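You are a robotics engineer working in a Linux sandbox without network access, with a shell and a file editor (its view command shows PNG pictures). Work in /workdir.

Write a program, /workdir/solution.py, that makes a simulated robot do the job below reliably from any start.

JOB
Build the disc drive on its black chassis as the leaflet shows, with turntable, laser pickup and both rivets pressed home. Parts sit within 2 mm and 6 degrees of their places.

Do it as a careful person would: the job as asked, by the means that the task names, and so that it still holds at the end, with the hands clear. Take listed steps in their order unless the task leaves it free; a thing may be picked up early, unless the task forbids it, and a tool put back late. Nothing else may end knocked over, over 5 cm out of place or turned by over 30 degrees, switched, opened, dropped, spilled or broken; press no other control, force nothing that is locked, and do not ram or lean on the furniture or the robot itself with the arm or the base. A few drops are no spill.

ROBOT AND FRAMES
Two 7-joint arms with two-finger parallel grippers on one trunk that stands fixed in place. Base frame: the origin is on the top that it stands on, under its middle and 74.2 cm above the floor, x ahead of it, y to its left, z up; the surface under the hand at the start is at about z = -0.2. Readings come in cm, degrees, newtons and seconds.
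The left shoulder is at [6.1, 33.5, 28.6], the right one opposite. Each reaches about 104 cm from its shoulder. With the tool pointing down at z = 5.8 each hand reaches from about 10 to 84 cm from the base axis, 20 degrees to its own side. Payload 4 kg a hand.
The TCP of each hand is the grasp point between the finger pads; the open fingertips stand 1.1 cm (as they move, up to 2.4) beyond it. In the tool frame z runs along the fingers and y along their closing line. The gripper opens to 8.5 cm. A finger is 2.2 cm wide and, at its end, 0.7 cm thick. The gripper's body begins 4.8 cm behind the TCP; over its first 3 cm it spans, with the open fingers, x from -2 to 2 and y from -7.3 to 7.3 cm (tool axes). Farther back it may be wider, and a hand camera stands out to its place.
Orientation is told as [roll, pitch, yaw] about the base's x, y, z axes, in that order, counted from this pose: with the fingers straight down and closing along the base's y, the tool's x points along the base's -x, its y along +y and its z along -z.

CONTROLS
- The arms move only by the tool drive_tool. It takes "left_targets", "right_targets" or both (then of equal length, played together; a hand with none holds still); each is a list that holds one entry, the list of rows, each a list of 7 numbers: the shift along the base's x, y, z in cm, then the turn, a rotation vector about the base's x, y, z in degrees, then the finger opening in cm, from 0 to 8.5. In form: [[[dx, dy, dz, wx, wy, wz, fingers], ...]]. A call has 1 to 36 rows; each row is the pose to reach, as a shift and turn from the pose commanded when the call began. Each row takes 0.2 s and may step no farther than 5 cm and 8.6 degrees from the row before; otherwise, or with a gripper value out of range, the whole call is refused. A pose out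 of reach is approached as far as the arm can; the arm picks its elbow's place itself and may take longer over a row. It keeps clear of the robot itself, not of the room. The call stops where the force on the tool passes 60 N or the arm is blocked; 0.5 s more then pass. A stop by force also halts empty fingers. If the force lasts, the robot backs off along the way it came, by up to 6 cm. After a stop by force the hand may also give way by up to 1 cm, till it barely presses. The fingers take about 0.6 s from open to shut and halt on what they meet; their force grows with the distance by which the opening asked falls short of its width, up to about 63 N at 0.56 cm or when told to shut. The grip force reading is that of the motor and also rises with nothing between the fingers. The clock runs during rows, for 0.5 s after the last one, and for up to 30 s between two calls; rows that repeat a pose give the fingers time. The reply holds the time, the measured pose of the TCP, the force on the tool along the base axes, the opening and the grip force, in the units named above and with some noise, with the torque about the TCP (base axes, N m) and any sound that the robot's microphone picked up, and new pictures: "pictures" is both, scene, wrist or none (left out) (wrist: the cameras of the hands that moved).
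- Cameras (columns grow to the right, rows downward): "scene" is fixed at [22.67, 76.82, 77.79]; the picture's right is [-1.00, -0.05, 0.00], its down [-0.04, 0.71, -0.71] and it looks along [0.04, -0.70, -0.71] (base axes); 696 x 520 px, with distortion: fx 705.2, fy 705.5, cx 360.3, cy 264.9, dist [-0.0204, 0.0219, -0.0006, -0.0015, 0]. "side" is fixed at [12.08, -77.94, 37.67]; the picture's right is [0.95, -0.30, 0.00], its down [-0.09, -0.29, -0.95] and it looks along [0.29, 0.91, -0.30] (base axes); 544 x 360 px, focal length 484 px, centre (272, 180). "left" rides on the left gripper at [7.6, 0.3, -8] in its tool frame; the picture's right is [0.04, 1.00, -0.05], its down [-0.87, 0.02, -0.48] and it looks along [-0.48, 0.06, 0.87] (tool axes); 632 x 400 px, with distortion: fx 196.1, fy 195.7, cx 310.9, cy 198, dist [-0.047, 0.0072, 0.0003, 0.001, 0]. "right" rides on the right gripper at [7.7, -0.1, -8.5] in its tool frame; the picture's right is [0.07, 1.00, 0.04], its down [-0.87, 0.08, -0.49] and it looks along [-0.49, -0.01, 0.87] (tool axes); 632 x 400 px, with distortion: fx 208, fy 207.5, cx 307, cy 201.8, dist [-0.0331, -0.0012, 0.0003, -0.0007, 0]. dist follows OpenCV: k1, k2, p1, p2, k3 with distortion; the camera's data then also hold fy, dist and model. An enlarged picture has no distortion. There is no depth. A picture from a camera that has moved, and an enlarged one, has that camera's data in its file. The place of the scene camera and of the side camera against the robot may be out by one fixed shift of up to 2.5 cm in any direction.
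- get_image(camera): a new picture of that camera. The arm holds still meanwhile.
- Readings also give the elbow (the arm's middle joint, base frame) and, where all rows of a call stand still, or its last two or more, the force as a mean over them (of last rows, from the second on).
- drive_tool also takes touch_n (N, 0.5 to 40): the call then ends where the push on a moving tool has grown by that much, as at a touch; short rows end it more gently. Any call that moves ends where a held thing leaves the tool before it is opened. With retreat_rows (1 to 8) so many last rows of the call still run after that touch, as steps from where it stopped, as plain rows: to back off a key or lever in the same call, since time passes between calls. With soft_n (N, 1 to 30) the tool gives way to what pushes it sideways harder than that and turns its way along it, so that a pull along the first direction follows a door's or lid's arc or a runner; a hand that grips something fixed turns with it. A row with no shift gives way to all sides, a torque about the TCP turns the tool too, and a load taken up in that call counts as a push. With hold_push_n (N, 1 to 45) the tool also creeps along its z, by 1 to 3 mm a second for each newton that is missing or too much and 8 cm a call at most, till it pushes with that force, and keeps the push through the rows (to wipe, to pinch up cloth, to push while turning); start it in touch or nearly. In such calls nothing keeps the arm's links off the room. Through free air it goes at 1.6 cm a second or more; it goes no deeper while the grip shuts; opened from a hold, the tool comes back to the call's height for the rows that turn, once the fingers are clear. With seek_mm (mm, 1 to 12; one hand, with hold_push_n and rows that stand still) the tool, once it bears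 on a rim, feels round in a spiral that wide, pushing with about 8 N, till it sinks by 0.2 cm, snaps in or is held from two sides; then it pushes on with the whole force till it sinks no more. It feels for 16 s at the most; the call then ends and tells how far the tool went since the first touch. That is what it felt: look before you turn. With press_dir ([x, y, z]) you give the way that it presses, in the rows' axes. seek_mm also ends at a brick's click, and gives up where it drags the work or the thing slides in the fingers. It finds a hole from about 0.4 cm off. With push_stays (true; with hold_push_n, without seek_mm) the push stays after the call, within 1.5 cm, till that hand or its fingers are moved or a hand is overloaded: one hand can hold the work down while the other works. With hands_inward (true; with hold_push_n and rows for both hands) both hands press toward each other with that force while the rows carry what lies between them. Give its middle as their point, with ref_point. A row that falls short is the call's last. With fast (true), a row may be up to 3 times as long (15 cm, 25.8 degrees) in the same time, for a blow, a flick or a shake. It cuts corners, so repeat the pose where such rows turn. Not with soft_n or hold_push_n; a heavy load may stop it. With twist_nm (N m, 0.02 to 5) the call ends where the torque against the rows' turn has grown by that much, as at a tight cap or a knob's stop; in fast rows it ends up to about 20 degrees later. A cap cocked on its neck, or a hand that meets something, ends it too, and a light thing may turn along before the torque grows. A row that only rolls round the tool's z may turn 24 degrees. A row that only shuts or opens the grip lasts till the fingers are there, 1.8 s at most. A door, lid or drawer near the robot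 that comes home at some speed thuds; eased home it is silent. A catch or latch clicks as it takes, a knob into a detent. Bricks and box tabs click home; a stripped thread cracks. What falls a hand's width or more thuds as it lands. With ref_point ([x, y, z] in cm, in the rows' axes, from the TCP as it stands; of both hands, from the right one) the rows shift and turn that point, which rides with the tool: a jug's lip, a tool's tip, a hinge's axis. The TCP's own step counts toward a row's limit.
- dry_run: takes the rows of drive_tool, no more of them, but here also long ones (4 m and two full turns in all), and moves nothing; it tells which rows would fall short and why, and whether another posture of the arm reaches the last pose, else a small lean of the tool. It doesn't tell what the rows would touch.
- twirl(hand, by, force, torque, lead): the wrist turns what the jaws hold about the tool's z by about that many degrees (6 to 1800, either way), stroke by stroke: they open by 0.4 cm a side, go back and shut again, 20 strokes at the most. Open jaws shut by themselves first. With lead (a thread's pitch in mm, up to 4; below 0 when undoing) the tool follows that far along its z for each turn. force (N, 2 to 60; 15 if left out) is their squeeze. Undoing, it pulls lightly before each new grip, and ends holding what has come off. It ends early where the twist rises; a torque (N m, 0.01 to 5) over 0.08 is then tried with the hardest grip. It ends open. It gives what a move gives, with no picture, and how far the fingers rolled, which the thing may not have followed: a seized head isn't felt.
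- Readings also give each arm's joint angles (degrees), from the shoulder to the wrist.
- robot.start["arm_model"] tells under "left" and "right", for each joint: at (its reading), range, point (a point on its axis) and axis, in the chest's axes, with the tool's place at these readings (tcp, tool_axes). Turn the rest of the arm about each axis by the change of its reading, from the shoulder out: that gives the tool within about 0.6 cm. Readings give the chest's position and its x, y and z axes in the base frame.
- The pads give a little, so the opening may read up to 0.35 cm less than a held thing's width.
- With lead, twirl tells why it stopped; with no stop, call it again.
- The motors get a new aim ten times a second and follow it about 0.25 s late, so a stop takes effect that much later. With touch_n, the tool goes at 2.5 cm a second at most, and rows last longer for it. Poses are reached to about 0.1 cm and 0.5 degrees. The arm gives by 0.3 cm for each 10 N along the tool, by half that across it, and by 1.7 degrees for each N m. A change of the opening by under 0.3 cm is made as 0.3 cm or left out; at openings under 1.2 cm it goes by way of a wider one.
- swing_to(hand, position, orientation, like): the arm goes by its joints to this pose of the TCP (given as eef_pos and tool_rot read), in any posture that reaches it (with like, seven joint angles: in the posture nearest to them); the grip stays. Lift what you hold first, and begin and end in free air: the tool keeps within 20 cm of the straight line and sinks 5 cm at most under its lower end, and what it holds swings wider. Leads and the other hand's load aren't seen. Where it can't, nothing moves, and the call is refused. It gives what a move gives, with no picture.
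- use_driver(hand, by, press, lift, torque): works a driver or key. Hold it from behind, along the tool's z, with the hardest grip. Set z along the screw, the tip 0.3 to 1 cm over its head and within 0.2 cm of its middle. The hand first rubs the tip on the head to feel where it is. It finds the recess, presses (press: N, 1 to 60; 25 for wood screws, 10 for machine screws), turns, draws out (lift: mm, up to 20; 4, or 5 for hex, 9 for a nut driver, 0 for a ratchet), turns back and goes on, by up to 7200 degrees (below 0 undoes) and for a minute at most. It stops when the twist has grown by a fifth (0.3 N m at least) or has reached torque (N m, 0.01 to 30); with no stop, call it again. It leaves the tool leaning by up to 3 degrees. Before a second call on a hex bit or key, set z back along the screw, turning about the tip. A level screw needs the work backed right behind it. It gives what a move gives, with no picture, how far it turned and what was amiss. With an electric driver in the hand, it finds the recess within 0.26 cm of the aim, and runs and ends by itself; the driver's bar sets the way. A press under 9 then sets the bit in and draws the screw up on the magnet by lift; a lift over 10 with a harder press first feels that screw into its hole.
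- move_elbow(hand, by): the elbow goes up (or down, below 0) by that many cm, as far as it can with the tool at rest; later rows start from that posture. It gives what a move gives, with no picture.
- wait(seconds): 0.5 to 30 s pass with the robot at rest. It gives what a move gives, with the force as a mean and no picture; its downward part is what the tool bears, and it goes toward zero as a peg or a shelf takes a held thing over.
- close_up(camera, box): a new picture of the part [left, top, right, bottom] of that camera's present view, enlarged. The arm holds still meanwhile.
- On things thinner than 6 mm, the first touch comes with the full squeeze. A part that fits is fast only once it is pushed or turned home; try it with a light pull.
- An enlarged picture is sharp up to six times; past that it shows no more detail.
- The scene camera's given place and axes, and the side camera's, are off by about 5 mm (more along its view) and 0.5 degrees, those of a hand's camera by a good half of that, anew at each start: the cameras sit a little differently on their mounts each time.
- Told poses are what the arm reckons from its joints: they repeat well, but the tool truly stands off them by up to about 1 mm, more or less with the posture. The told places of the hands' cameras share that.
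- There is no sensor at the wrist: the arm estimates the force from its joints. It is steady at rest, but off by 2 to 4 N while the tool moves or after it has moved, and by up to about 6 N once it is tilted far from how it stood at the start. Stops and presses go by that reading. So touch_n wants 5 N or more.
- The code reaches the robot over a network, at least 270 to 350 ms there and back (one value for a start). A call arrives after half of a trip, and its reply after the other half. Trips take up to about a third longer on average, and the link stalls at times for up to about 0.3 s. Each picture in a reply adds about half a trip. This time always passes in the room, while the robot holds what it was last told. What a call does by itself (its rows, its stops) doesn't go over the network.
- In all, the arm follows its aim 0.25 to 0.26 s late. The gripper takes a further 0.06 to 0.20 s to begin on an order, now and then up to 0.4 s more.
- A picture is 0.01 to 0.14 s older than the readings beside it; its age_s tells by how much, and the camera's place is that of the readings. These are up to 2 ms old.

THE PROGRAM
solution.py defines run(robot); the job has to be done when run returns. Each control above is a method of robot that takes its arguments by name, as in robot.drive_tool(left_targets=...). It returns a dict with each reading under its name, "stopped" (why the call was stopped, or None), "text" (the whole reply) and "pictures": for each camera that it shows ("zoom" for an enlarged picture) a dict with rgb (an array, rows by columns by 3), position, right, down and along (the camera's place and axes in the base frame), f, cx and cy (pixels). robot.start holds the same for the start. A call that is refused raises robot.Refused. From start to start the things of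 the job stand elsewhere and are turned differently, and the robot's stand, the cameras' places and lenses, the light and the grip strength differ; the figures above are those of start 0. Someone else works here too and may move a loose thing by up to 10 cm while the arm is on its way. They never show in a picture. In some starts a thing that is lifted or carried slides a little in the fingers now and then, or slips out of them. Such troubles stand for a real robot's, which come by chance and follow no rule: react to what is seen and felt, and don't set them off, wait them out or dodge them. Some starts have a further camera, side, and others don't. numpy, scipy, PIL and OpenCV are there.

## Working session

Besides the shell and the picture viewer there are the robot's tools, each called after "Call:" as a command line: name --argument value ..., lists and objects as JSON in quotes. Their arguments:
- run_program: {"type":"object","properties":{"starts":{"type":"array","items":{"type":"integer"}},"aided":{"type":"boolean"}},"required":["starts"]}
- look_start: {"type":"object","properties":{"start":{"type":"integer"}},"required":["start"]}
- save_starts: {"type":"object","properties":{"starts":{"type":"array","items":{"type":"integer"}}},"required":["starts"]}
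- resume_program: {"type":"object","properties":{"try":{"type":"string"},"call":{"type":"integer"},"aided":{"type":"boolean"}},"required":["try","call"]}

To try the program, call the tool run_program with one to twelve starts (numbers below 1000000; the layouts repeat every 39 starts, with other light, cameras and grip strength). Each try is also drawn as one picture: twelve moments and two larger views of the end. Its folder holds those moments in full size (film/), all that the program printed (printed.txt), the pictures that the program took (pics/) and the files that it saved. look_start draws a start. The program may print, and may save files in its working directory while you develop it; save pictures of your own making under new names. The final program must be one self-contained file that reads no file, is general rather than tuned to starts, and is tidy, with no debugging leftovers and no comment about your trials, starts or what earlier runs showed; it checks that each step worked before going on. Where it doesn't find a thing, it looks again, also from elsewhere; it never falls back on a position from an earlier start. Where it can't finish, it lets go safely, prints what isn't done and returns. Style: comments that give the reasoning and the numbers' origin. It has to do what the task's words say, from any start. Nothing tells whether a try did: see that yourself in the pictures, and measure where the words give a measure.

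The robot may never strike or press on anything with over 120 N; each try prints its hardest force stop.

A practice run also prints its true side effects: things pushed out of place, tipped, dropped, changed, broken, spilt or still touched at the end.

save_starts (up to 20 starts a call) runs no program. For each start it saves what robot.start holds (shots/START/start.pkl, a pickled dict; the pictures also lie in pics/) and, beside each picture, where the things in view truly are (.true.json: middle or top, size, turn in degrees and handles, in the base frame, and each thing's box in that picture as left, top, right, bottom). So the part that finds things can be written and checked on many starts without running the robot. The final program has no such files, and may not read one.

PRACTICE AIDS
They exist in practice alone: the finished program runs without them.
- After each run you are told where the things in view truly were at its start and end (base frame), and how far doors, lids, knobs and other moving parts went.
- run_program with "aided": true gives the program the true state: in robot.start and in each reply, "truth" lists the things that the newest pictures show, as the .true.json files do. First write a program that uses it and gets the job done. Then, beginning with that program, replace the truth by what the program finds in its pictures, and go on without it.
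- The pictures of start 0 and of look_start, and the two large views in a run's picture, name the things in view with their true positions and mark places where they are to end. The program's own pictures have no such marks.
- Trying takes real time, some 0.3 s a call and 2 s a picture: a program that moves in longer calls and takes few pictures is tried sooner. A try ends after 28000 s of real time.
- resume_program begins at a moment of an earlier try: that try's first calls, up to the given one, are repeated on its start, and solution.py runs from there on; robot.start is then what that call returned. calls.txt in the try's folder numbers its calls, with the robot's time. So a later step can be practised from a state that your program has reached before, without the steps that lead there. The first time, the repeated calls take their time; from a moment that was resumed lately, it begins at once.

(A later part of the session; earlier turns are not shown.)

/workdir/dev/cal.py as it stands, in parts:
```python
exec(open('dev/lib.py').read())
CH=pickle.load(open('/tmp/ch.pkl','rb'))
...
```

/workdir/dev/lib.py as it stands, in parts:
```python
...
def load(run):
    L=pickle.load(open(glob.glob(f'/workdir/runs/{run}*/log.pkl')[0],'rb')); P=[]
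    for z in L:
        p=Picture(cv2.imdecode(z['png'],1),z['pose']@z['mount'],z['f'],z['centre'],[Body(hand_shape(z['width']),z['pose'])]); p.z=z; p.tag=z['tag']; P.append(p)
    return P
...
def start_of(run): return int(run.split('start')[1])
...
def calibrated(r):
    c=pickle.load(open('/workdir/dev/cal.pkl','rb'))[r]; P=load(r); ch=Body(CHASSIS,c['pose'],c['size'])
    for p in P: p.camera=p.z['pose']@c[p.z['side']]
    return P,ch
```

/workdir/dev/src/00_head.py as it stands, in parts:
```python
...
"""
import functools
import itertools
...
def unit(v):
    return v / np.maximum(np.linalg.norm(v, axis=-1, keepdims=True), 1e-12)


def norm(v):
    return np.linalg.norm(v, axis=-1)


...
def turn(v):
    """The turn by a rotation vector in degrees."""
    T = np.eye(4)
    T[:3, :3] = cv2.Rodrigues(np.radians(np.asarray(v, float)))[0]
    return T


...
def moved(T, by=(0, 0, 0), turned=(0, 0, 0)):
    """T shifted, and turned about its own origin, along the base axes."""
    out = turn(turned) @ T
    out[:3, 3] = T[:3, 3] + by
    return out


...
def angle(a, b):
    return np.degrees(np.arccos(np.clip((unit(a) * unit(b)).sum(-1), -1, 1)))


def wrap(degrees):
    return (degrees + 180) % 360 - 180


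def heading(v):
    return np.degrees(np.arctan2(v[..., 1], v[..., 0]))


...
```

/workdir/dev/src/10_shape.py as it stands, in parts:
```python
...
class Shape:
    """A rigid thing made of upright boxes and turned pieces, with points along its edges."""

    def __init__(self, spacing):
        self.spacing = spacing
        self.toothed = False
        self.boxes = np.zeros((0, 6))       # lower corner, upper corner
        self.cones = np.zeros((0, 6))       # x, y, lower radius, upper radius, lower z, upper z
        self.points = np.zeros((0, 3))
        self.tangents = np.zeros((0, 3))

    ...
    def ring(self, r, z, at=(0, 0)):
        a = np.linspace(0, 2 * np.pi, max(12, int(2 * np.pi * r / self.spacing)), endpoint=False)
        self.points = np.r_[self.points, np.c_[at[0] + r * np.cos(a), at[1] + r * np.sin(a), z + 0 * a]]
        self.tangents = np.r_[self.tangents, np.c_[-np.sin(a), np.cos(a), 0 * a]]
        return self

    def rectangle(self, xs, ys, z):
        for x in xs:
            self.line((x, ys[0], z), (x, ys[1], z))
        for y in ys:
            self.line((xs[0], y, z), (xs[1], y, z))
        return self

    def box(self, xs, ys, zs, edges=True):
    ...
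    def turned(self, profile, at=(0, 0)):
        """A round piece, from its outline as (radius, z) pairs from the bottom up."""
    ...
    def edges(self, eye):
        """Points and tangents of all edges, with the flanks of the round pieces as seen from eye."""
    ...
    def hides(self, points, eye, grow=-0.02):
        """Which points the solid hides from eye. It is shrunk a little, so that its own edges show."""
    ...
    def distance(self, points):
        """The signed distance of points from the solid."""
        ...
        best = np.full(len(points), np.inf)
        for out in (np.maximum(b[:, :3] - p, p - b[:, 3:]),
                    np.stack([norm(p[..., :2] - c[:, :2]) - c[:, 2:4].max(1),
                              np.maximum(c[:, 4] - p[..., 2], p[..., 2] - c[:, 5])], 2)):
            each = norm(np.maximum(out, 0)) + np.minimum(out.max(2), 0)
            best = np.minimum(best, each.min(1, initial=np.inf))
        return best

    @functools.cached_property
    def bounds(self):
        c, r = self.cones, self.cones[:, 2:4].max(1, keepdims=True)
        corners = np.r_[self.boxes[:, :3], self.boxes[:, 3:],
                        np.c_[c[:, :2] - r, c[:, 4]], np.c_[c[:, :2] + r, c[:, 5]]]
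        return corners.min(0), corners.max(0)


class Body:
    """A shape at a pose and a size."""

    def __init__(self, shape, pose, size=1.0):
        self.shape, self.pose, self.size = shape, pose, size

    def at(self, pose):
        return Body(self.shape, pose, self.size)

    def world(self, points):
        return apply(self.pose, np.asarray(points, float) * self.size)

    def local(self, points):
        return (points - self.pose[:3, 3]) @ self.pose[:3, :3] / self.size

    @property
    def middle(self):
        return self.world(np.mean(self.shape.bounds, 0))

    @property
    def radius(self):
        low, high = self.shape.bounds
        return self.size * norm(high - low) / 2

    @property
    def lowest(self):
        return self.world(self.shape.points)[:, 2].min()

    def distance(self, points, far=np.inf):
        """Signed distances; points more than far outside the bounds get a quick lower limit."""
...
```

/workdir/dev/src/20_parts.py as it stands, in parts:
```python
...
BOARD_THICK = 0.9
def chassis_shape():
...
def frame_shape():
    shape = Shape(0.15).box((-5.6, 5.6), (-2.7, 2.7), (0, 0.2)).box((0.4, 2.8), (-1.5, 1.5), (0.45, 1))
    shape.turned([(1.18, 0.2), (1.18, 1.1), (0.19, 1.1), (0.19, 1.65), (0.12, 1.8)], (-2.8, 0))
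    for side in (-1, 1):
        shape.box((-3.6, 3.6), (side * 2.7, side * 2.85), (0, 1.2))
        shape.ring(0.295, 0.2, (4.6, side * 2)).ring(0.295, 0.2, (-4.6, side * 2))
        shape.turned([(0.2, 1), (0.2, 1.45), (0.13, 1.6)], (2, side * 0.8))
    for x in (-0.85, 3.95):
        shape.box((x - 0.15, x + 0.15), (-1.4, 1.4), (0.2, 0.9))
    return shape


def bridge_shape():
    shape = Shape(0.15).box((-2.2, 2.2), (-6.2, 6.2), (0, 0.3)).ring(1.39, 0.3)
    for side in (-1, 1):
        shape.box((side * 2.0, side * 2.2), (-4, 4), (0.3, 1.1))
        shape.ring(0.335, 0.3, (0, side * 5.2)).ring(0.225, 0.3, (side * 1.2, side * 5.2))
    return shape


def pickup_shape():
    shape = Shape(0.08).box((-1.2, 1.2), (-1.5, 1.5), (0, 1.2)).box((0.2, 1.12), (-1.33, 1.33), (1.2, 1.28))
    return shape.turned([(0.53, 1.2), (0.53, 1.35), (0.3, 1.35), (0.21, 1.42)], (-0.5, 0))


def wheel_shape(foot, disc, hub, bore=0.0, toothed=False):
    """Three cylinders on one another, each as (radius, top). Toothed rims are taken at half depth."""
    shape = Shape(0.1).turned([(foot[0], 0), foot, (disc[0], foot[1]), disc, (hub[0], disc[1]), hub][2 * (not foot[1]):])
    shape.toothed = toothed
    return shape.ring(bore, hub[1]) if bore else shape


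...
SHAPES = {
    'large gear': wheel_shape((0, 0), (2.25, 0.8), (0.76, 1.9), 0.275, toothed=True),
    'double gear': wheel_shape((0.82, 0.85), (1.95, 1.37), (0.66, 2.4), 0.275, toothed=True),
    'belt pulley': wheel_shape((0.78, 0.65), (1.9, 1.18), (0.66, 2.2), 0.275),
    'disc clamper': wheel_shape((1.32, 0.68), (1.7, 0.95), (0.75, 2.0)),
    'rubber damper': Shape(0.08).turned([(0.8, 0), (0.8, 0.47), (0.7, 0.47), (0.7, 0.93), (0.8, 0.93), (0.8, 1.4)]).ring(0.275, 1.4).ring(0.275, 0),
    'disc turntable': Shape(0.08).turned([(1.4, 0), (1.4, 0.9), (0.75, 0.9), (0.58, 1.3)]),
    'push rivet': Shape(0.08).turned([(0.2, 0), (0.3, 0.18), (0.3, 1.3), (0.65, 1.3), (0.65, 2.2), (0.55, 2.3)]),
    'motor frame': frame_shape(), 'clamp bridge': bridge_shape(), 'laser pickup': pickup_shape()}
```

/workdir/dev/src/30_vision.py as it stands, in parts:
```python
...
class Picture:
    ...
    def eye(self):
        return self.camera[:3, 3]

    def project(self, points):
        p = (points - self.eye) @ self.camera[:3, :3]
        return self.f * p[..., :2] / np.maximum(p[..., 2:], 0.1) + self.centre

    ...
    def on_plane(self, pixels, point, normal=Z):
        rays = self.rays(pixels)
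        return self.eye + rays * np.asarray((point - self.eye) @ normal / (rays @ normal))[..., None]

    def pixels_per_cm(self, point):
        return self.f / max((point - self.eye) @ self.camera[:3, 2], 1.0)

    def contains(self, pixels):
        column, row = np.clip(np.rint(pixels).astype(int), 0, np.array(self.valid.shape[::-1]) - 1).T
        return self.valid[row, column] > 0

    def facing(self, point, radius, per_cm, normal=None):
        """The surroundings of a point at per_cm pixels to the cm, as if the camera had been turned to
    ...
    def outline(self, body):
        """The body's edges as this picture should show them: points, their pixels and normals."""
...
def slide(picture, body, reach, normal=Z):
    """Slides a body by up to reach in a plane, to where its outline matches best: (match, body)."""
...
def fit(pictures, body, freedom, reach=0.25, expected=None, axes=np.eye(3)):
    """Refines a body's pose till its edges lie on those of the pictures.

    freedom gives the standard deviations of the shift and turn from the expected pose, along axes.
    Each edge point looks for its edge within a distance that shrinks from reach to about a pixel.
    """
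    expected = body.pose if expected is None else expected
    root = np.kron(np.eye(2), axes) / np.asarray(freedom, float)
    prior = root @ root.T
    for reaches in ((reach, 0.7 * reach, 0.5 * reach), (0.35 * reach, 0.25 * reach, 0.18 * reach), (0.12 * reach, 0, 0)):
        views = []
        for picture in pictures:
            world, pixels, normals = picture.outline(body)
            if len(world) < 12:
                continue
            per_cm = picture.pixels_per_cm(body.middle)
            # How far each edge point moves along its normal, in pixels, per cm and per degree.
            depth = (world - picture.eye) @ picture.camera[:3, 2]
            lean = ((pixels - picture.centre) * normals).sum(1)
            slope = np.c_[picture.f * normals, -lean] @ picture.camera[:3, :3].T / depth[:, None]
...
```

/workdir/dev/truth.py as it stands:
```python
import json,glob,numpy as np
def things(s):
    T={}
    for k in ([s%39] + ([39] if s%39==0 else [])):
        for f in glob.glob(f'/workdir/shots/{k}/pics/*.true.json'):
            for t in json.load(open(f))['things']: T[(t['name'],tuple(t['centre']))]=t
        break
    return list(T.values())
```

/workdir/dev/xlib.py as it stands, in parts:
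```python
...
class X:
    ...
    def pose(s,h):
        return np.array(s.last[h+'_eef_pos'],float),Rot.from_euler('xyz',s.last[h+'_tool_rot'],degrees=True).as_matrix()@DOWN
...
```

```bash
cd /workdir && python - <<'E'
s=open('dev/src/10_shape.py').read()
s=s.replace('''        self.toothed = False
''','''        self.toothed = False
        self.twofold = False    # looks the same after half a turn (a round shape: end over end)
''')
s=s.replace('''    @functools.cached_property
    def bounds(self):''','''    @property
    def round(self):
        return not len(self.boxes)

    @functools.cached_property
    def bounds(self):''')
s=s.replace('''    def __init__(self, spacing):
        self.spacing = spacing
        self.toothed = False
        self.twofold = False    #''','''    def __init__(self, spacing, toothed=False, twofold=False):
        self.spacing = spacing
        self.toothed = toothed
        self.twofold = twofold              #''')
s=s.replace('''    def world(self, points):''','''    def scaled(self, factor, eye):
        """A larger or smaller body that looks just the same from eye."""
        return Body(self.shape, moved(self.pose, (factor - 1) * (self.pose[:3, 3] - eye)), self.size * factor)

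    def world(self, points):''')
s=s.replace('''        low, high = self.shape.bounds
        return self.size * norm(high - low) / 2
''','''        return self.size * self.shape.radius
''')
s=s.replace('''        return corners.min(0), corners.max(0)
''','''        return corners.min(0), corners.max(0)

    @functools.cached_property
    def radius(self):
        return norm(self.points - np.mean(self.bounds, 0)).max() + self.spacing
''')
open('dev/src/10_shape.py','w').write(s)

s=open('dev/src/20_parts.py').read()
s=s.replace("shape = Shape(0.15).box((-2.2, 2.2)","shape = Shape(0.1, twofold=True).box((-2.2, 2.2)").replace("shape = Shape(0.15).box((-5.6","shape = Shape(0.1).box((-5.6")
a=s.index("def wheel_shape")
s=s[:a]+'''def stack_shape(*cylinders, bore=0.275, **traits):
    """Cylinders on one another, each as (radius, top). Toothed rims are taken at half their depth."""
    feet = [0] + [top for _, top in cylinders]
    shape = Shape(0.09, **traits).turned([(r, z) for (r, top), foot in zip(cylinders, feet) for z in (foot, top)])
    return shape.ring(bore, 0).ring(bore, feet[-1]) if bore else shape


CHASSIS = chassis_shape()
BOARD = Shape(0.5).box((-29, 29), (-15.8, 13.8), (-BOARD_THICK, 0)).box((-11, -2), (-14.3, -11.3), (0, 1.7))
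# The leaflet, from the middle of its lower edge, with the dark plan view that is printed on it.
LEAFLET = Shape(0.2).box((-21, 21), (0, 30.2), (-0.05, 0)).rectangle((7.7, 18), (1, 7.8), 0)
LEAFLET_LEAN = 60
DAMPER = stack_shape((0.8, 0.47), (0.7, 0.93), (0.8, 1.4), twofold=True)
RIVET = Shape(0.08).turned([(0.2, 0), (0.3, 0.18), (0.3, 1.3), (0.65, 1.3), (0.65, 2.2), (0.55, 2.3)])
TURNTABLE = Shape(0.08).turned([(1.4, 0), (1.4, 0.9), (0.75, 0.9), (0.58, 1.3)])
SHAPES = {
    'large gear': stack_shape((2.25, 0.8), (0.76, 1.9), toothed=True),
    'double gear': stack_shape((0.82, 0.85), (1.95, 1.37), (0.66, 2.4), toothed=True),
    'belt pulley': stack_shape((0.78, 0.65), (1.9, 1.18), (0.66, 2.2)),
    'disc clamper': stack_shape((1.32, 0.68), (1.7, 0.95), (0.75, 2.0), bore=0),
    'rubber damper': DAMPER, 'disc turntable': TURNTABLE, 'push rivet': RIVET,
    'motor frame': frame_shape(), 'clamp bridge': bridge_shape(), 'laser pickup': pickup_shape()}

# Hue, how far it may stray, and the range of saturation. They are wide, since glare pales a colour.
COLOURS = {'red': (355, 35, 0.2, 1), 'orange': (26, 22, 0.45, 1), 'yellow': (52, 20, 0.2, 1),
           'green': (135, 28, 0.18, 1), 'blue': (220, 22, 0.38, 1), 'white': (0, 180, 0, 0.25),
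           'grey': (0, 180, 0, 0.5)}
'''
open('dev/src/20_parts.py','w').write(s)
s=open('dev/src/30_vision.py').read()
s=s.replace('''    prior = root @ root.T
''','''    prior = root @ root.T
    if body.shape.toothed:      # only in a coarse picture do the teeth merge into a round edge
        pictures = pictures + [picture.facing(body.middle, body.radius + 2, 8) for picture in pictures]
''')
s+='''

def colour_fits(picture, pixels, colour):
    """Whether the median of these pixels can pass for that colour."""
    column, row = np.rint(pixels[picture.contains(pixels)]).astype(int).T
    if not len(row):
        return False
    hue, saturation, _ = colorsys.rgb_to_hsv(*np.median(picture.rgb[row, column], 0))
    middle, stray, palest, deepest = COLOURS[colour]
    return abs(wrap(360 * hue - middle)) <= stray and palest <= saturation <= deepest


def spots(picture, radius):
    """Pixels where a patch of about this radius (in pixels) stands out; lines and edges don't count."""
    sigma = radius / np.sqrt(2)
    image = cv2.GaussianBlur(np.sqrt(picture.rgb.astype(np.float32) + 10), (0, 0), sigma)
    xx, yy, xy = (cv2.Sobel(image, cv2.CV_32F, *order, scale=sigma ** 2 / 4) for order in ((2, 0), (0, 2), (1, 1)))
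    strength = cv2.GaussianBlur((xx * yy - xy ** 2).sum(2), (0, 0), 1) * picture.valid
    window = np.ones((2 * int(radius) + 1,) * 2, np.uint8)
    return np.argwhere((strength > 0.06) & (strength == cv2.dilate(strength, window)))[:, ::-1]


def attitudes(shape):
    """Turns that cover the ways a shape may lie, closely enough for fit() to take over."""
    if shape.round:
        rings = [(0, 1), (25, 6), (55, 10), (90, 18), (120, 12), (155, 6), (180, 1)][:4 if shape.twofold else 7]
        return [turn(360 * i / n * Z) @ turn(tilt * X) for tilt, n in rings for i in range(n)]
    faces, step = [0 * X, 180 * X], 5
    if shape.radius < 3:    # a small block can also rest on its sides
        faces, step = faces + [90 * X, -90 * X, 90 * Y, -90 * Y], 15
    return [turn(yaw * Z) @ turn(face) for face in faces for yaw in range(0, 180 if shape.twofold else 360, step)]


def recognise(picture, shape, size, foot, reach):
    """The best Fit of a shape lying in any way within reach of foot, a point on the ground."""
    span = size * shape.radius
    view = picture.facing(foot, reach + span + 1, np.clip(19 / span, 6, 14), Z)
    tries = []
    for attitude in attitudes(shape):
        body = Body(shape, attitude, size)
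        middle = picture.on_plane(picture.project(foot), foot + (body.middle[2] - body.lowest) * Z)
        tries.append(slide(view, body.at(moved(attitude, middle - body.middle)), reach))
    tries.sort(key=lambda entry: -entry[0])
    tilt = 15 if span < 4 else 4
    best = max((fit([picture], body, (1, 1, 0.6, tilt, tilt, 15), 0.3) for _, body in tries[:4]), key=lambda f: f.match)
    return fit([picture], best.body, (1, 1, 0.3, tilt, tilt, 15), 0.15)
'''
open('dev/src/30_vision.py','w').write(s)
s=open('dev/src/00_head.py').read().replace("import functools","import colorsys\nimport functools")
open('dev/src/00_head.py','w').write(s)
s=open('dev/lib.py').read()
s=s.replace('''    return P,ch''','''    W={}
    for p in P:
        if p.tag=='cal':
            u=p.project(ch.world([(x,y,1.1) for x in range(1,7) for y in range(-2,3)])).astype(int); c=np.median(p.rgb[u[:,1],u[:,0]],0); W.setdefault(p.z['side'],[]).append(c/c.mean())
    for p in P: w=np.mean(W[p.z['side']],0); p.rgb=np.clip(p.rgb*w.max()/w,0,255).astype(np.uint8)
    return P,ch''')
open('dev/lib.py','w').write(s)
E
cat > dev/det.py <<'E'
exec(open('dev/lib.py').read())
CAL=pickle.load(open('dev/cal.pkl','rb'))
K=[('motor frame','grey'),('clamp bridge','grey'),('large gear','white'),('double gear','yellow'),('belt pulley','red'),('disc clamper','green'),('rubber damper','blue'),('rubber damper','orange'),('push rivet','white'),('disc turntable','grey'),('laser pickup','grey')]
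R={}
for r in list(CAL)[int(sys.argv[1])::2]:
    P,ch=calibrated(r); s=ch.size; board=Body(BOARD,ch.pose,s); C=[]; t0=time.time(); ns=0
    for p in [p for p in P if p.tag=='tile']:
        c=p.z['point'].copy(); c[2]=ch.pose[2,3]; pc=p.pixels_per_cm(c)
        S={k:spots(p,k*pc) for k in(.65,1.7)}; ns+=sum(map(len,S.values()))
        for n,col in K:
            sh=SHAPES[n]
            if sh.radius>4: C.append((n,col,recognise(p,sh,s,c,14),p)); continue
            for k in ((.65,1.7) if col=='grey' else (.65,) if sh.radius<1.5 else (1.7,)):
                for u in S[k]:
                    f=p.on_plane(u,c); l=ch.local(f)*s
                    if abs(l[0])>38 or not -25<l[1]<17: continue
                    a=np.linspace(0,6.28,12)
                    if col!='grey' and not colour_fits(p,u+.6*k*pc*np.c_[np.cos(a),np.sin(a)],col): continue
                    if board.distance(f[None])[0]>.1: f=p.on_plane(u,c-.9*Z)
                    C.append((n,col,recognise(p,sh,s,f,1.0),p))
    T=[t for t in things(start_of(r)) if t['name'] in SHAPES]
    o=[]
    for n,col,f,p in C:
        t=min(T,key=lambda t:norm(f.body.middle[:2]-t['centre'][:2])); d=norm(f.body.middle[:2]-t['centre'][:2])
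        full=len(p.outline(f.body)[0])/(~f.body.shape.hides(f.body.shape.edges(f.body.local(p.eye))[0],f.body.local(p.eye))).sum()
        o.append(dict(n=n,col=col,m=f.match,pose=f.body.pose,mid=f.body.middle,t=t,d=d,full=full,loc=ch.local(f.body.middle)))
    R[r]=o; print(r,ns,len(C),'%.0fs'%(time.time()-t0),flush=True)
pickle.dump(R,open(f'/tmp/det{sys.argv[1]}.pkl','wb'))
E
export OMP_NUM_THREADS=1 OPENBLAS_NUM_THREADS=1; python dev/det.py 0 & python dev/det.py 1; wait
```

```text
008_start1 933 1847 310s
008_start8 1029 2073 342s
Still running in the background as job /tmp/bash_jobs.1000/279bbbb62fc5 (pid 2881).
```

```bash
kill -- -$(cat /tmp/bash_jobs.1000/279bbbb62fc5/pid); cd /workdir && cat > /tmp/a.py <<'E'
exec(open('dev/lib.py').read())
import collections
CAL=pickle.load(open('dev/cal.pkl','rb'))
def spots(picture,radius):
    image=cv2.GaussianBlur(np.sqrt(picture.rgb.astype(np.float32)+10),(0,0),radius/3)
    G=[]
    for a in range(0,360,36):
        d=1.6*radius*turn(a*Z)[:2,0]
        G.append(norm(image-cv2.warpAffine(image,np.c_[np.eye(2),d],image.shape[1::-1],borderMode=cv2.BORDER_REPLICATE)))
    st=np.sort(G,0)[1:4].mean(0); w=np.ones((2*int(radius)+1,)*2,np.uint8)
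    u=np.argwhere((st>.3)&(st==cv2.dilate(st,w))); return u[:,::-1],st[u[:,0],u[:,1]]
R=collections.defaultdict(list); F=collections.defaultdict(list)
for r in CAL:
    P,ch=calibrated(r); s=ch.size; T=[t for t in things(start_of(r)) if t['name'] in SHAPES]; best={}
    for p in [p for p in P if p.tag=='tile']:
        c=p.z['point'].copy(); c[2]=ch.pose[2,3]; pc=p.pixels_per_cm(c)
        for k in(.6,1.7):
            for u,st in zip(*spots(p,k*pc)):
                l=ch.local(p.on_plane(u,c))*s
                if abs(l[0])>38 or not -25<l[1]<17 or (abs(l[0])<12 and abs(l[1])<8): continue
                d,i=min((norm(p.project(np.array(t['centre']))-u)/pc-(5 if t['size'][0]>8 or t['size'][1]>8 else 0),i) for i,t in enumerate(T))
                if d<1.0: best[i,k]=max(best.get((i,k),0),st)
                elif d>2.5: F[k].append(st)
    for i,t in enumerate(T):
        for k in(.6,1.7): R[t['name'],k].append(best.get((i,k),0))
for k,v in sorted(R.items()): print(k,np.sort(v)[:9])
for k,v in F.items(): print(k,[(t,int((np.array(v)>t).sum()/9)) for t in(.3,.5,.8,1,1.5,2)])
E
python /tmp/a.py
```

```text
('belt pulley', 0.6) [2.27 2.94 3.94 4.16 4.18 4.19 4.25 4.62 6.56]
('belt pulley', 1.7) [3.39 3.84 4.31 4.67 4.84 5.09 5.44 6.37 6.5 ]
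('clamp bridge', 0.6) [5.11 5.86 6.02 6.34 6.8  6.82 6.97 7.64 7.69]
('clamp bridge', 1.7) [2.13 2.43 2.45 2.63 2.73 2.91 3.19 3.29 3.95]
('disc clamper', 0.6) [1.75 2.48 2.98 3.12 3.26 3.4  3.54 3.65 4.11]
('disc clamper', 1.7) [0.   0.   0.   1.52 1.77 2.63 3.02 3.19 3.91]
('disc turntable', 0.6) [3.53 5.42 5.57 5.77 6.43 6.45 6.6  7.04 7.3 ]
('disc turntable', 1.7) [0.   0.   2.29 2.9  3.02 3.25 3.47 3.79 4.87]
('double gear', 0.6) [3.79 4.19 4.2  4.48 4.86 5.33 5.43 5.56 5.64]
('double gear', 1.7) [4.3  4.59 4.61 4.76 4.97 5.18 5.31 5.74 6.53]
('large gear', 0.6) [2.84 2.95 3.83 3.91 4.67 5.94 6.46 7.02 8.79]
('large gear', 1.7) [0.   2.69 2.7  2.8  4.02 4.04 4.43 4.84 4.98]
('laser pickup', 0.6) [1.93 1.99 2.25 2.48 2.49 2.58 2.62 3.35 3.58]
('laser pickup', 1.7) [0.   0.   0.   0.   2.26 2.64 3.23 3.6  3.96]
('motor frame', 0.6) [5.16 5.37 5.39 5.92 5.94 6.26 6.89 6.94 7.12]
('motor frame', 1.7) [2.52 3.35 3.4  3.45 3.67 3.68 4.04 4.64 5.08]
('push rivet', 0.6) [6.14 6.66 6.86 7.01 7.19 7.24 7.29 8.26 8.57]
('push rivet', 1.7) [0.   0.   2.56 2.93 2.96 3.06 3.31 3.36 3.53]
('rubber damper', 0.6) [3.06 3.16 3.3  3.58 3.61 3.7  3.71 3.79 3.88]
('rubber damper', 1.7) [0.   2.18 2.42 2.52 2.57 2.64 2.66 2.71 2.85]
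0.6 [(0.3, 344), (0.5, 279), (0.8, 260), (1, 253), (1.5, 214), (2, 144)]
1.7 [(0.3, 68), (0.5, 57), (0.8, 53), (1, 52), (1.5, 44), (2, 29)]
```

```bash
cd /workdir && python - <<'E'
s=open('/tmp/a.py').read()
s=s.replace("G.append(norm(image-cv2.warpAffine(image,np.c_[np.eye(2),d],image.shape[1::-1],borderMode=cv2.BORDER_REPLICATE)))","G.append((image-cv2.warpAffine(image,np.c_[np.eye(2),d],image.shape[1::-1],borderMode=cv2.BORDER_REPLICATE)))")
s=s.replace("st=np.sort(G,0)[1:4].mean(0)","G=np.array(G); st=np.sort((G*unit(G.mean(0))).sum(3),0)[1]").replace("range(0,360,36)","range(0,360,30)").replace("for k in(.6,1.7)","for k in(.6,1.5)").replace("1.6*radius","1.7*radius")
open('/tmp/a.py','w').write(s)
E
python /tmp/a.py
```

```text
('belt pulley', 0.6) [1.59 2.74 3.14 3.26 3.53 3.98 4.28 4.64 6.36]
('belt pulley', 1.5) [2.23 2.4  2.43 3.67 4.57 4.75 5.13 6.14 6.18]
('clamp bridge', 0.6) [4.5  4.84 5.4  5.49 6.01 6.16 6.84 6.85 6.92]
('clamp bridge', 1.5) [1.41 2.26 2.46 2.51 2.69 2.71 2.74 3.29 4.16]
('disc clamper', 0.6) [1.35 1.88 2.67 2.8  2.83 2.87 2.93 2.94 3.15]
('disc clamper', 1.5) [0.   0.   0.   1.48 1.79 2.59 2.79 3.07 3.94]
('disc turntable', 0.6) [1.82 5.45 5.52 5.84 6.47 6.54 6.67 7.12 7.35]
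('disc turntable', 1.5) [1.86 2.44 2.77 2.85 3.09 3.17 3.24 3.94 5.24]
('double gear', 0.6) [2.75 3.37 4.13 4.27 4.66 4.76 4.85 4.89 5.57]
('double gear', 1.5) [3.21 3.74 4.15 4.21 4.33 4.35 4.37 4.89 6.1 ]
('large gear', 0.6) [2.05 2.16 2.62 2.7  4.   4.96 5.86 6.11 8.39]
('large gear', 1.5) [0.   0.   0.   0.   2.81 2.87 3.08 3.32 3.74]
('laser pickup', 0.6) [0.   1.4  1.71 1.76 2.23 2.77 2.92 2.95 3.68]
('laser pickup', 1.5) [0.   0.   0.   1.27 2.07 2.13 2.57 3.16 4.12]
('motor frame', 0.6) [4.25 4.33 4.79 4.95 5.47 5.67 6.18 6.24 6.82]
('motor frame', 1.5) [2.33 2.38 2.56 2.68 3.01 3.06 4.81 5.24 5.72]
('push rivet', 0.6) [6.2  6.2  6.66 6.98 7.03 7.19 7.42 7.65 8.26]
('push rivet', 1.5) [0.   1.46 2.74 2.83 2.88 2.95 3.02 3.05 3.78]
('rubber damper', 0.6) [2.44 2.66 2.81 2.98 3.06 3.09 3.2  3.29 3.3 ]
('rubber damper', 1.5) [1.81 1.98 2.15 2.26 2.42 2.47 2.55 2.65 2.8 ]
0.6 [(0.3, 206), (0.5, 125), (0.8, 82), (1, 62), (1.5, 23), (2, 10)]
1.5 [(0.3, 68), (0.5, 40), (0.8, 28), (1, 21), (1.5, 14), (2, 7)]
```

```bash
cd /workdir && python - <<'E'
s=open('dev/src/30_vision.py').read()
a=s.index("def spots("); b=s.index("def attitudes")
s=s[:a]+'''def spots(picture, radius):
    """Patches of about this radius (in pixels) that differ from what lies round them: (contrast, pixel).

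    The contrast is the second weakest of twelve directions, so edges and cables don't count, while
    a rivet's head does in spite of its shank.
    """
    image = cv2.GaussianBlur(np.sqrt(picture.rgb.astype(np.float32) + 10), (0, 0), radius / 3)
    steps = np.array([image - cv2.warpAffine(image, np.c_[np.eye(2), way], image.shape[1::-1],
                                             borderMode=cv2.BORDER_REPLICATE) for way in 1.7 * radius * circle(12)])
    contrast = np.sort((steps * unit(steps.mean(0))).sum(3), 0)[1]
    peaks = (contrast > 0.6) & (contrast == cv2.dilate(contrast, np.ones((2 * int(radius) + 1,) * 2, np.uint8)))
    return list(zip(contrast[peaks], np.argwhere(peaks)[:, ::-1]))


'''+s[b:]
open('dev/src/30_vision.py','w').write(s)
s=open('dev/src/00_head.py').read()
s+='''

def circle(n):
    a = 2 * np.pi * np.arange(n) / n
    return np.c_[np.cos(a), np.sin(a)]
'''
open('dev/src/00_head.py','w').write(s)
s=open('dev/det.py').read()
a=s.index("    for p in [p for p in P if p.tag=='tile']"); b=s.index("    T=[t for")
s=s[:a]+'''    tiles=[p for p in P if p.tag=='tile']; known=[ch]; S=[]
    for n,col in K[:2]:
        c=[(n,col,recognise(p,SHAPES[n],s,np.r_[p.z['point'][:2],ch.pose[2,3]],14),p) for p in tiles]; C+=c; known.append(max(c,key=lambda e:e[2].match)[2].body)
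    print('%.0fs'%(time.time()-t0),end=' ')
    for p in tiles:
        c=ch.pose[:3,3]; pc=p.pixels_per_cm(p.z['point'])
        for k in(.6,1.5):
            for st,u in spots(p,k*pc):
                f=p.on_plane(u,c); l=ch.local(f)*s
                if abs(l[0])>38 or not -25<l[1]<17: continue
                if norm(f-p.z['point'])>min(norm(f-q.z['point']) for q in tiles)+2: continue
                if any(b.shape.hides(b.local(f[None]),b.local(p.eye),.3)[0] for b in known): continue
                ns+=1
                if board.distance(f[None])[0]>.1: f=p.on_plane(u,c-.9*Z)
                for n,col in K[2:]:
                    if col=='grey' or colour_fits(p,u+min(.45*SHAPES[n].radius,.3 if 'riv' in n else 9)*pc*circle(12),col): C.append((n,col,recognise(p,SHAPES[n],s,f,1.0),p))
'''+s[b:]
open('dev/det.py','w').write(s)
E
cat > dev/detsum.py <<'E'
exec(open('dev/lib.py').read())
import collections
R={}
for i in(0,1): R.update(pickle.load(open(f'/tmp/det{i}.pkl','rb')))
G=collections.defaultdict(list);B=collections.defaultdict(list)
for r,o in R.items():
    for t in things(start_of(r)):
        if t['name'] not in SHAPES: continue
        c=[e for e in o if e['n']==t['name'] and e['t']['centre']==t['centre'] and e['d']<1]
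        if not c: print('missing',r,t['name'],t['centre']); continue
        e=max(c,key=lambda e:e['m']); G[t['name']].append(e['m']); tilt=angle(e['pose'][:3,2],Z)
        dy=wrap(heading(e['pose'][:3,0])-t['yaw']) if not SHAPES[t['name']].round else 0
        if 'bridge' in t['name']: dy=wrap(2*dy)/2
        if abs(tilt-t['tilt'])>8 or abs(dy)>4 or e['d']>.35: print(r,t['name'],'m %.2f tilt %.0f/%d dyaw %.0f d %.2f'%(e['m'],tilt,t['tilt'],dy,e['d']))
    for e in o:
        if e['n']!=e['t']['name'] or e['d']>3: B[e['n']].append((round(e['m'],2),r[-2:],e['t']['name'][-6:] if e['d']<2 else e['loc'][:2].astype(int).tolist()))
for k in G: print(k,np.sort(G[k])[:6],sorted(B[k],key=lambda e:-e[0])[:4])
E
export OMP_NUM_THREADS=1 OPENBLAS_NUM_THREADS=1; python dev/det.py 0 & python dev/det.py 1; wait; python dev/detsum.py
```

```text
10s 008_start8 194 627 109s
10s 008_start1 189 659 113s
9s 009_start39 170 564 97s
9s 009_start48 194 664 110s
9s 009_start50 164 568 97s
9s 009_start51 219 663 115s
9s 009_start57 209 688 119s
9s 009_start59 194 632 111s
10s 009_start69 204 625 109s
008_start1 rubber damper m 0.91 tilt 18/0 dyaw 0 d 0.31
008_start1 rubber damper m 0.89 tilt 12/0 dyaw 0 d 0.20
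008_start1 rubber damper m 0.89 tilt 10/0 dyaw 0 d 0.18
008_start1 motor frame m 0.66 tilt 175/0 dyaw 1 d 0.42
008_start1 large gear m 0.76 tilt 174/0 dyaw 0 d 0.45
008_start1 double gear m 0.64 tilt 5/0 dyaw 0 d 0.50
008_start1 laser pickup m 0.80 tilt 178/0 dyaw 0 d 0.06
008_start1 disc turntable m 0.83 tilt 1/0 dyaw 0 d 0.40
008_start1 push rivet m 0.50 tilt 120/90 dyaw 0 d 0.56
009_start39 rubber damper m 0.86 tilt 22/0 dyaw 0 d 0.82
009_start39 rubber damper m 0.63 tilt 30/0 dyaw 0 d 0.29
009_start39 rubber damper m 0.71 tilt 34/0 dyaw 0 d 0.40
missing 009_start39 rubber damper [27.1, 28.9, 1.5]
009_start39 motor frame m 0.69 tilt 169/0 dyaw -1 d 0.14
009_start39 large gear m 0.65 tilt 167/0 dyaw 0 d 0.53
009_start39 double gear m 0.63 tilt 2/0 dyaw 0 d 0.77
009_start39 clamp bridge m 0.86 tilt 175/0 dyaw -0 d 0.14
009_start39 disc clamper m 0.76 tilt 0/0 dyaw 0 d 0.49
009_start39 laser pickup m 0.81 tilt 174/0 dyaw -0 d 0.10
009_start39 disc turntable m 0.96 tilt 172/0 dyaw 0 d 0.24
009_start39 push rivet m 0.46 tilt 102/90 dyaw 0 d 0.11
009_start50 rubber damper m 0.47 tilt 23/90 dyaw 0 d 0.49
009_start50 rubber damper m 0.77 tilt 26/0 dyaw 0 d 0.72
009_start50 rubber damper m 0.90 tilt 10/0 dyaw 0 d 0.19
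missing 009_start50 rubber damper [17.0, 33.2, 0.9]
009_start50 motor frame m 0.65 tilt 178/0 dyaw 0 d 0.14
009_start50 large gear m 0.68 tilt 176/0 dyaw 0 d 0.24
009_start50 double gear m 0.60 tilt 2/0 dyaw 0 d 0.45
009_start50 belt pulley m 0.76 tilt 176/0 dyaw 0 d 0.03
009_start50 clamp bridge m 0.77 tilt 171/0 dyaw 0 d 0.17
009_start50 disc clamper m 0.80 tilt 1/0 dyaw 0 d 0.45
009_start50 laser pickup m 0.82 tilt 175/0 dyaw -180 d 0.09
009_start50 disc turntable m 0.85 tilt 168/0 dyaw 0 d 0.48
009_start50 push rivet m 0.51 tilt 104/90 dyaw 0 d 0.06
009_start57 rubber damper m 0.91 tilt 13/0 dyaw 0 d 0.44
009_start57 rubber damper m 0.84 tilt 22/0 dyaw 0 d 0.76
009_start57 rubber damper m 0.92 tilt 16/0 dyaw 0 d 0.45
009_start57 rubber damper m 0.93 tilt 20/0 dyaw 0 d 0.68
009_start57 motor frame m 0.66 tilt 173/0 dyaw -1 d 0.35
009_start57 large gear m 0.68 tilt 172/12 dyaw 0 d 0.41
009_start57 double gear m 0.60 tilt 1/0 dyaw 0 d 0.53
009_start57 clamp bridge m 0.76 tilt 170/0 dyaw 0 d 0.13
009_start57 laser pickup m 0.75 tilt 170/0 dyaw 179 d 0.30
009_start57 push rivet m 0.54 tilt 111/90 dyaw 0 d 0.04
missing 009_start69 rubber damper [32.2, 27.9, 1.4]
009_start69 rubber damper m 0.89 tilt 11/0 dyaw 0 d 0.30
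missing 009_start69 rubber damper [14.5, 32.0, 0.6]
009_start69 motor frame m 0.69 tilt 170/0 dyaw 1 d 0.25
009_start69 large gear m 0.71 tilt 168/12 dyaw 0 d 0.58
009_start69 double gear m 0.59 tilt 2/0 dyaw 0 d 0.58
009_start69 laser pickup m 0.76 tilt 174/0 dyaw 1 d 0.33
009_start69 disc turntable m 0.92 tilt 174/0 dyaw 0 d 0.28
009_start69 push rivet m 0.45 tilt 102/90 dyaw 0 d 0.11
008_start8 rubber damper m 0.88 tilt 12/0 dyaw 0 d 0.06
008_start8 motor frame m 0.75 tilt 174/0 dyaw 1 d 0.35
008_start8 large gear m 0.62 tilt 169/0 dyaw 0 d 0.35
008_start8 double gear m 0.58 tilt 2/0 dyaw 0 d 0.39
008_start8 laser pickup m 0.80 tilt 162/0 dyaw -180 d 0.69
008_start8 disc turntable m 0.77 tilt 153/29 dyaw 0 d 0.12
009_start48 rubber damper m 0.91 tilt 20/0 dyaw 0 d 0.74
009_start48 rubber damper m 0.92 tilt 17/0 dyaw 0 d 0.43
009_start48 motor frame m 0.67 tilt 170/0 dyaw 1 d 0.15
missing 009_start48 large gear [39.5, 30.0, 1.1]
missing 009_start48 double gear [31.9, 21.6, 1.8]
009_start48 laser pickup m 0.65 tilt 20/18 dyaw 5 d 0.12
009_start48 push rivet m 0.47 tilt 103/90 dyaw 0 d 0.06
009_start48 push rivet m 0.47 tilt 91/90 dyaw 0 d 0.47
009_start51 rubber damper m 0.82 tilt 11/0 dyaw 0 d 0.39
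009_start51 rubber damper m 0.82 tilt 18/0 dyaw 0 d 0.63
009_start51 rubber damper m 0.87 tilt 12/0 dyaw 0 d 0.18
009_start51 rubber damper m 0.90 tilt 16/0 dyaw 0 d 0.20
009_start51 motor frame m 0.70 tilt 168/0 dyaw 1 d 0.30
009_start51 large gear m 0.79 tilt 169/0 dyaw 0 d 0.50
missing 009_start51 double gear [36.9, 16.6, 1.2]
009_start51 clamp bridge m 0.92 tilt 174/0 dyaw -0 d 0.06
009_start51 disc clamper m 0.76 tilt 1/0 dyaw 0 d 0.46
009_start51 laser pickup m 0.84 tilt 178/0 dyaw 0 d 0.15
009_start51 disc turntable m 0.92 tilt 168/0 dyaw 0 d 0.54
009_start51 push rivet m 0.50 tilt 105/90 dyaw 0 d 0.07
missing 009_start59 rubber damper [30.6, 30.7, 0.6]
009_start59 rubber damper m 0.80 tilt 13/0 dyaw 0 d 0.38
009_start59 rubber damper m 0.77 tilt 27/0 dyaw 0 d 0.08
009_start59 motor frame m 0.67 tilt 172/0 dyaw -179 d 0.43
009_start59 double gear m 0.62 tilt 3/0 dyaw 0 d 0.96
009_start59 clamp bridge m 0.90 tilt 176/0 dyaw 0 d 0.12
009_start59 laser pickup m 0.77 tilt 178/0 dyaw 1 d 0.28
009_start59 disc turntable m 0.93 tilt 164/0 dyaw 0 d 0.72
009_start59 push rivet m 0.58 tilt 92/90 dyaw 0 d 0.37
009_start59 push rivet m 0.50 tilt 108/90 dyaw 0 d 0.17
rubber damper [0.47 0.52 0.63 0.71 0.77 0.77] [(0.84, 't8', 'ntable'), (0.76, '57', 'pulley'), (0.65, '51', 'pulley'), (0.65, '51', 'pulley')]
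motor frame [0.65 0.66 0.66 0.67 0.67 0.69] [(0.55, '39', [-31, 0]), (0.55, '59', [-28, -26]), (0.53, '50', [-27, -23]), (0.53, '69', [0, 11])]
large gear [0.62 0.65 0.68 0.68 0.69 0.71] [(0.75, '50', [-3, 17]), (0.73, 't1', [-39, -6]), (0.72, 't1', [-39, -11]), (0.72, 't1', [-39, -14])]
double gear [0.58 0.59 0.6  0.6  0.62 0.63] [(0.76, '39', [8, 15]), (0.75, '39', [8, 15]), (0.74, '57', [14, 16]), (0.74, '57', [14, 16])]
belt pulley [0.76 0.76 0.77 0.79 0.79 0.82] [(0.75, '39', [10, 15]), (0.61, 't1', [-12, 18]), (0.57, 't8', [29, 15]), (0.55, 't1', [-4, -11])]
clamp bridge [0.71 0.73 0.74 0.76 0.77 0.77] [(0.8, '50', [22, 11]), (0.77, '69', [-41, 1]), (0.76, '48', [22, 11]), (0.76, '51', [-40, 0])]
disc clamper [0.62 0.72 0.74 0.74 0.75 0.76] [(0.75, '50', [35, -23]), (0.74, '50', [34, -23]), (0.69, '39', [26, 14]), (0.69, '69', [-9, -11])]
laser pickup [0.65 0.75 0.76 0.77 0.8  0.8 ] [(0.74, '69', [-4, 18]), (0.73, '48', [-5, 17]), (0.69, '57', [-35, -22]), (0.69, '57', [-35, -21])]
disc turntable [0.73 0.77 0.8  0.83 0.85 0.92] [(0.97, '69', 'bridge'), (0.97, '69', 'bridge'), (0.97, '69', 'bridge'), (0.97, '69', 'bridge')]
push rivet [0.45 0.46 0.47 0.47 0.48 0.5 ] [(0.86, '39', 'ntable'), (0.86, '69', 'ntable'), (0.79, '39', 'ntable'), (0.79, '39', 'ntable')]
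```

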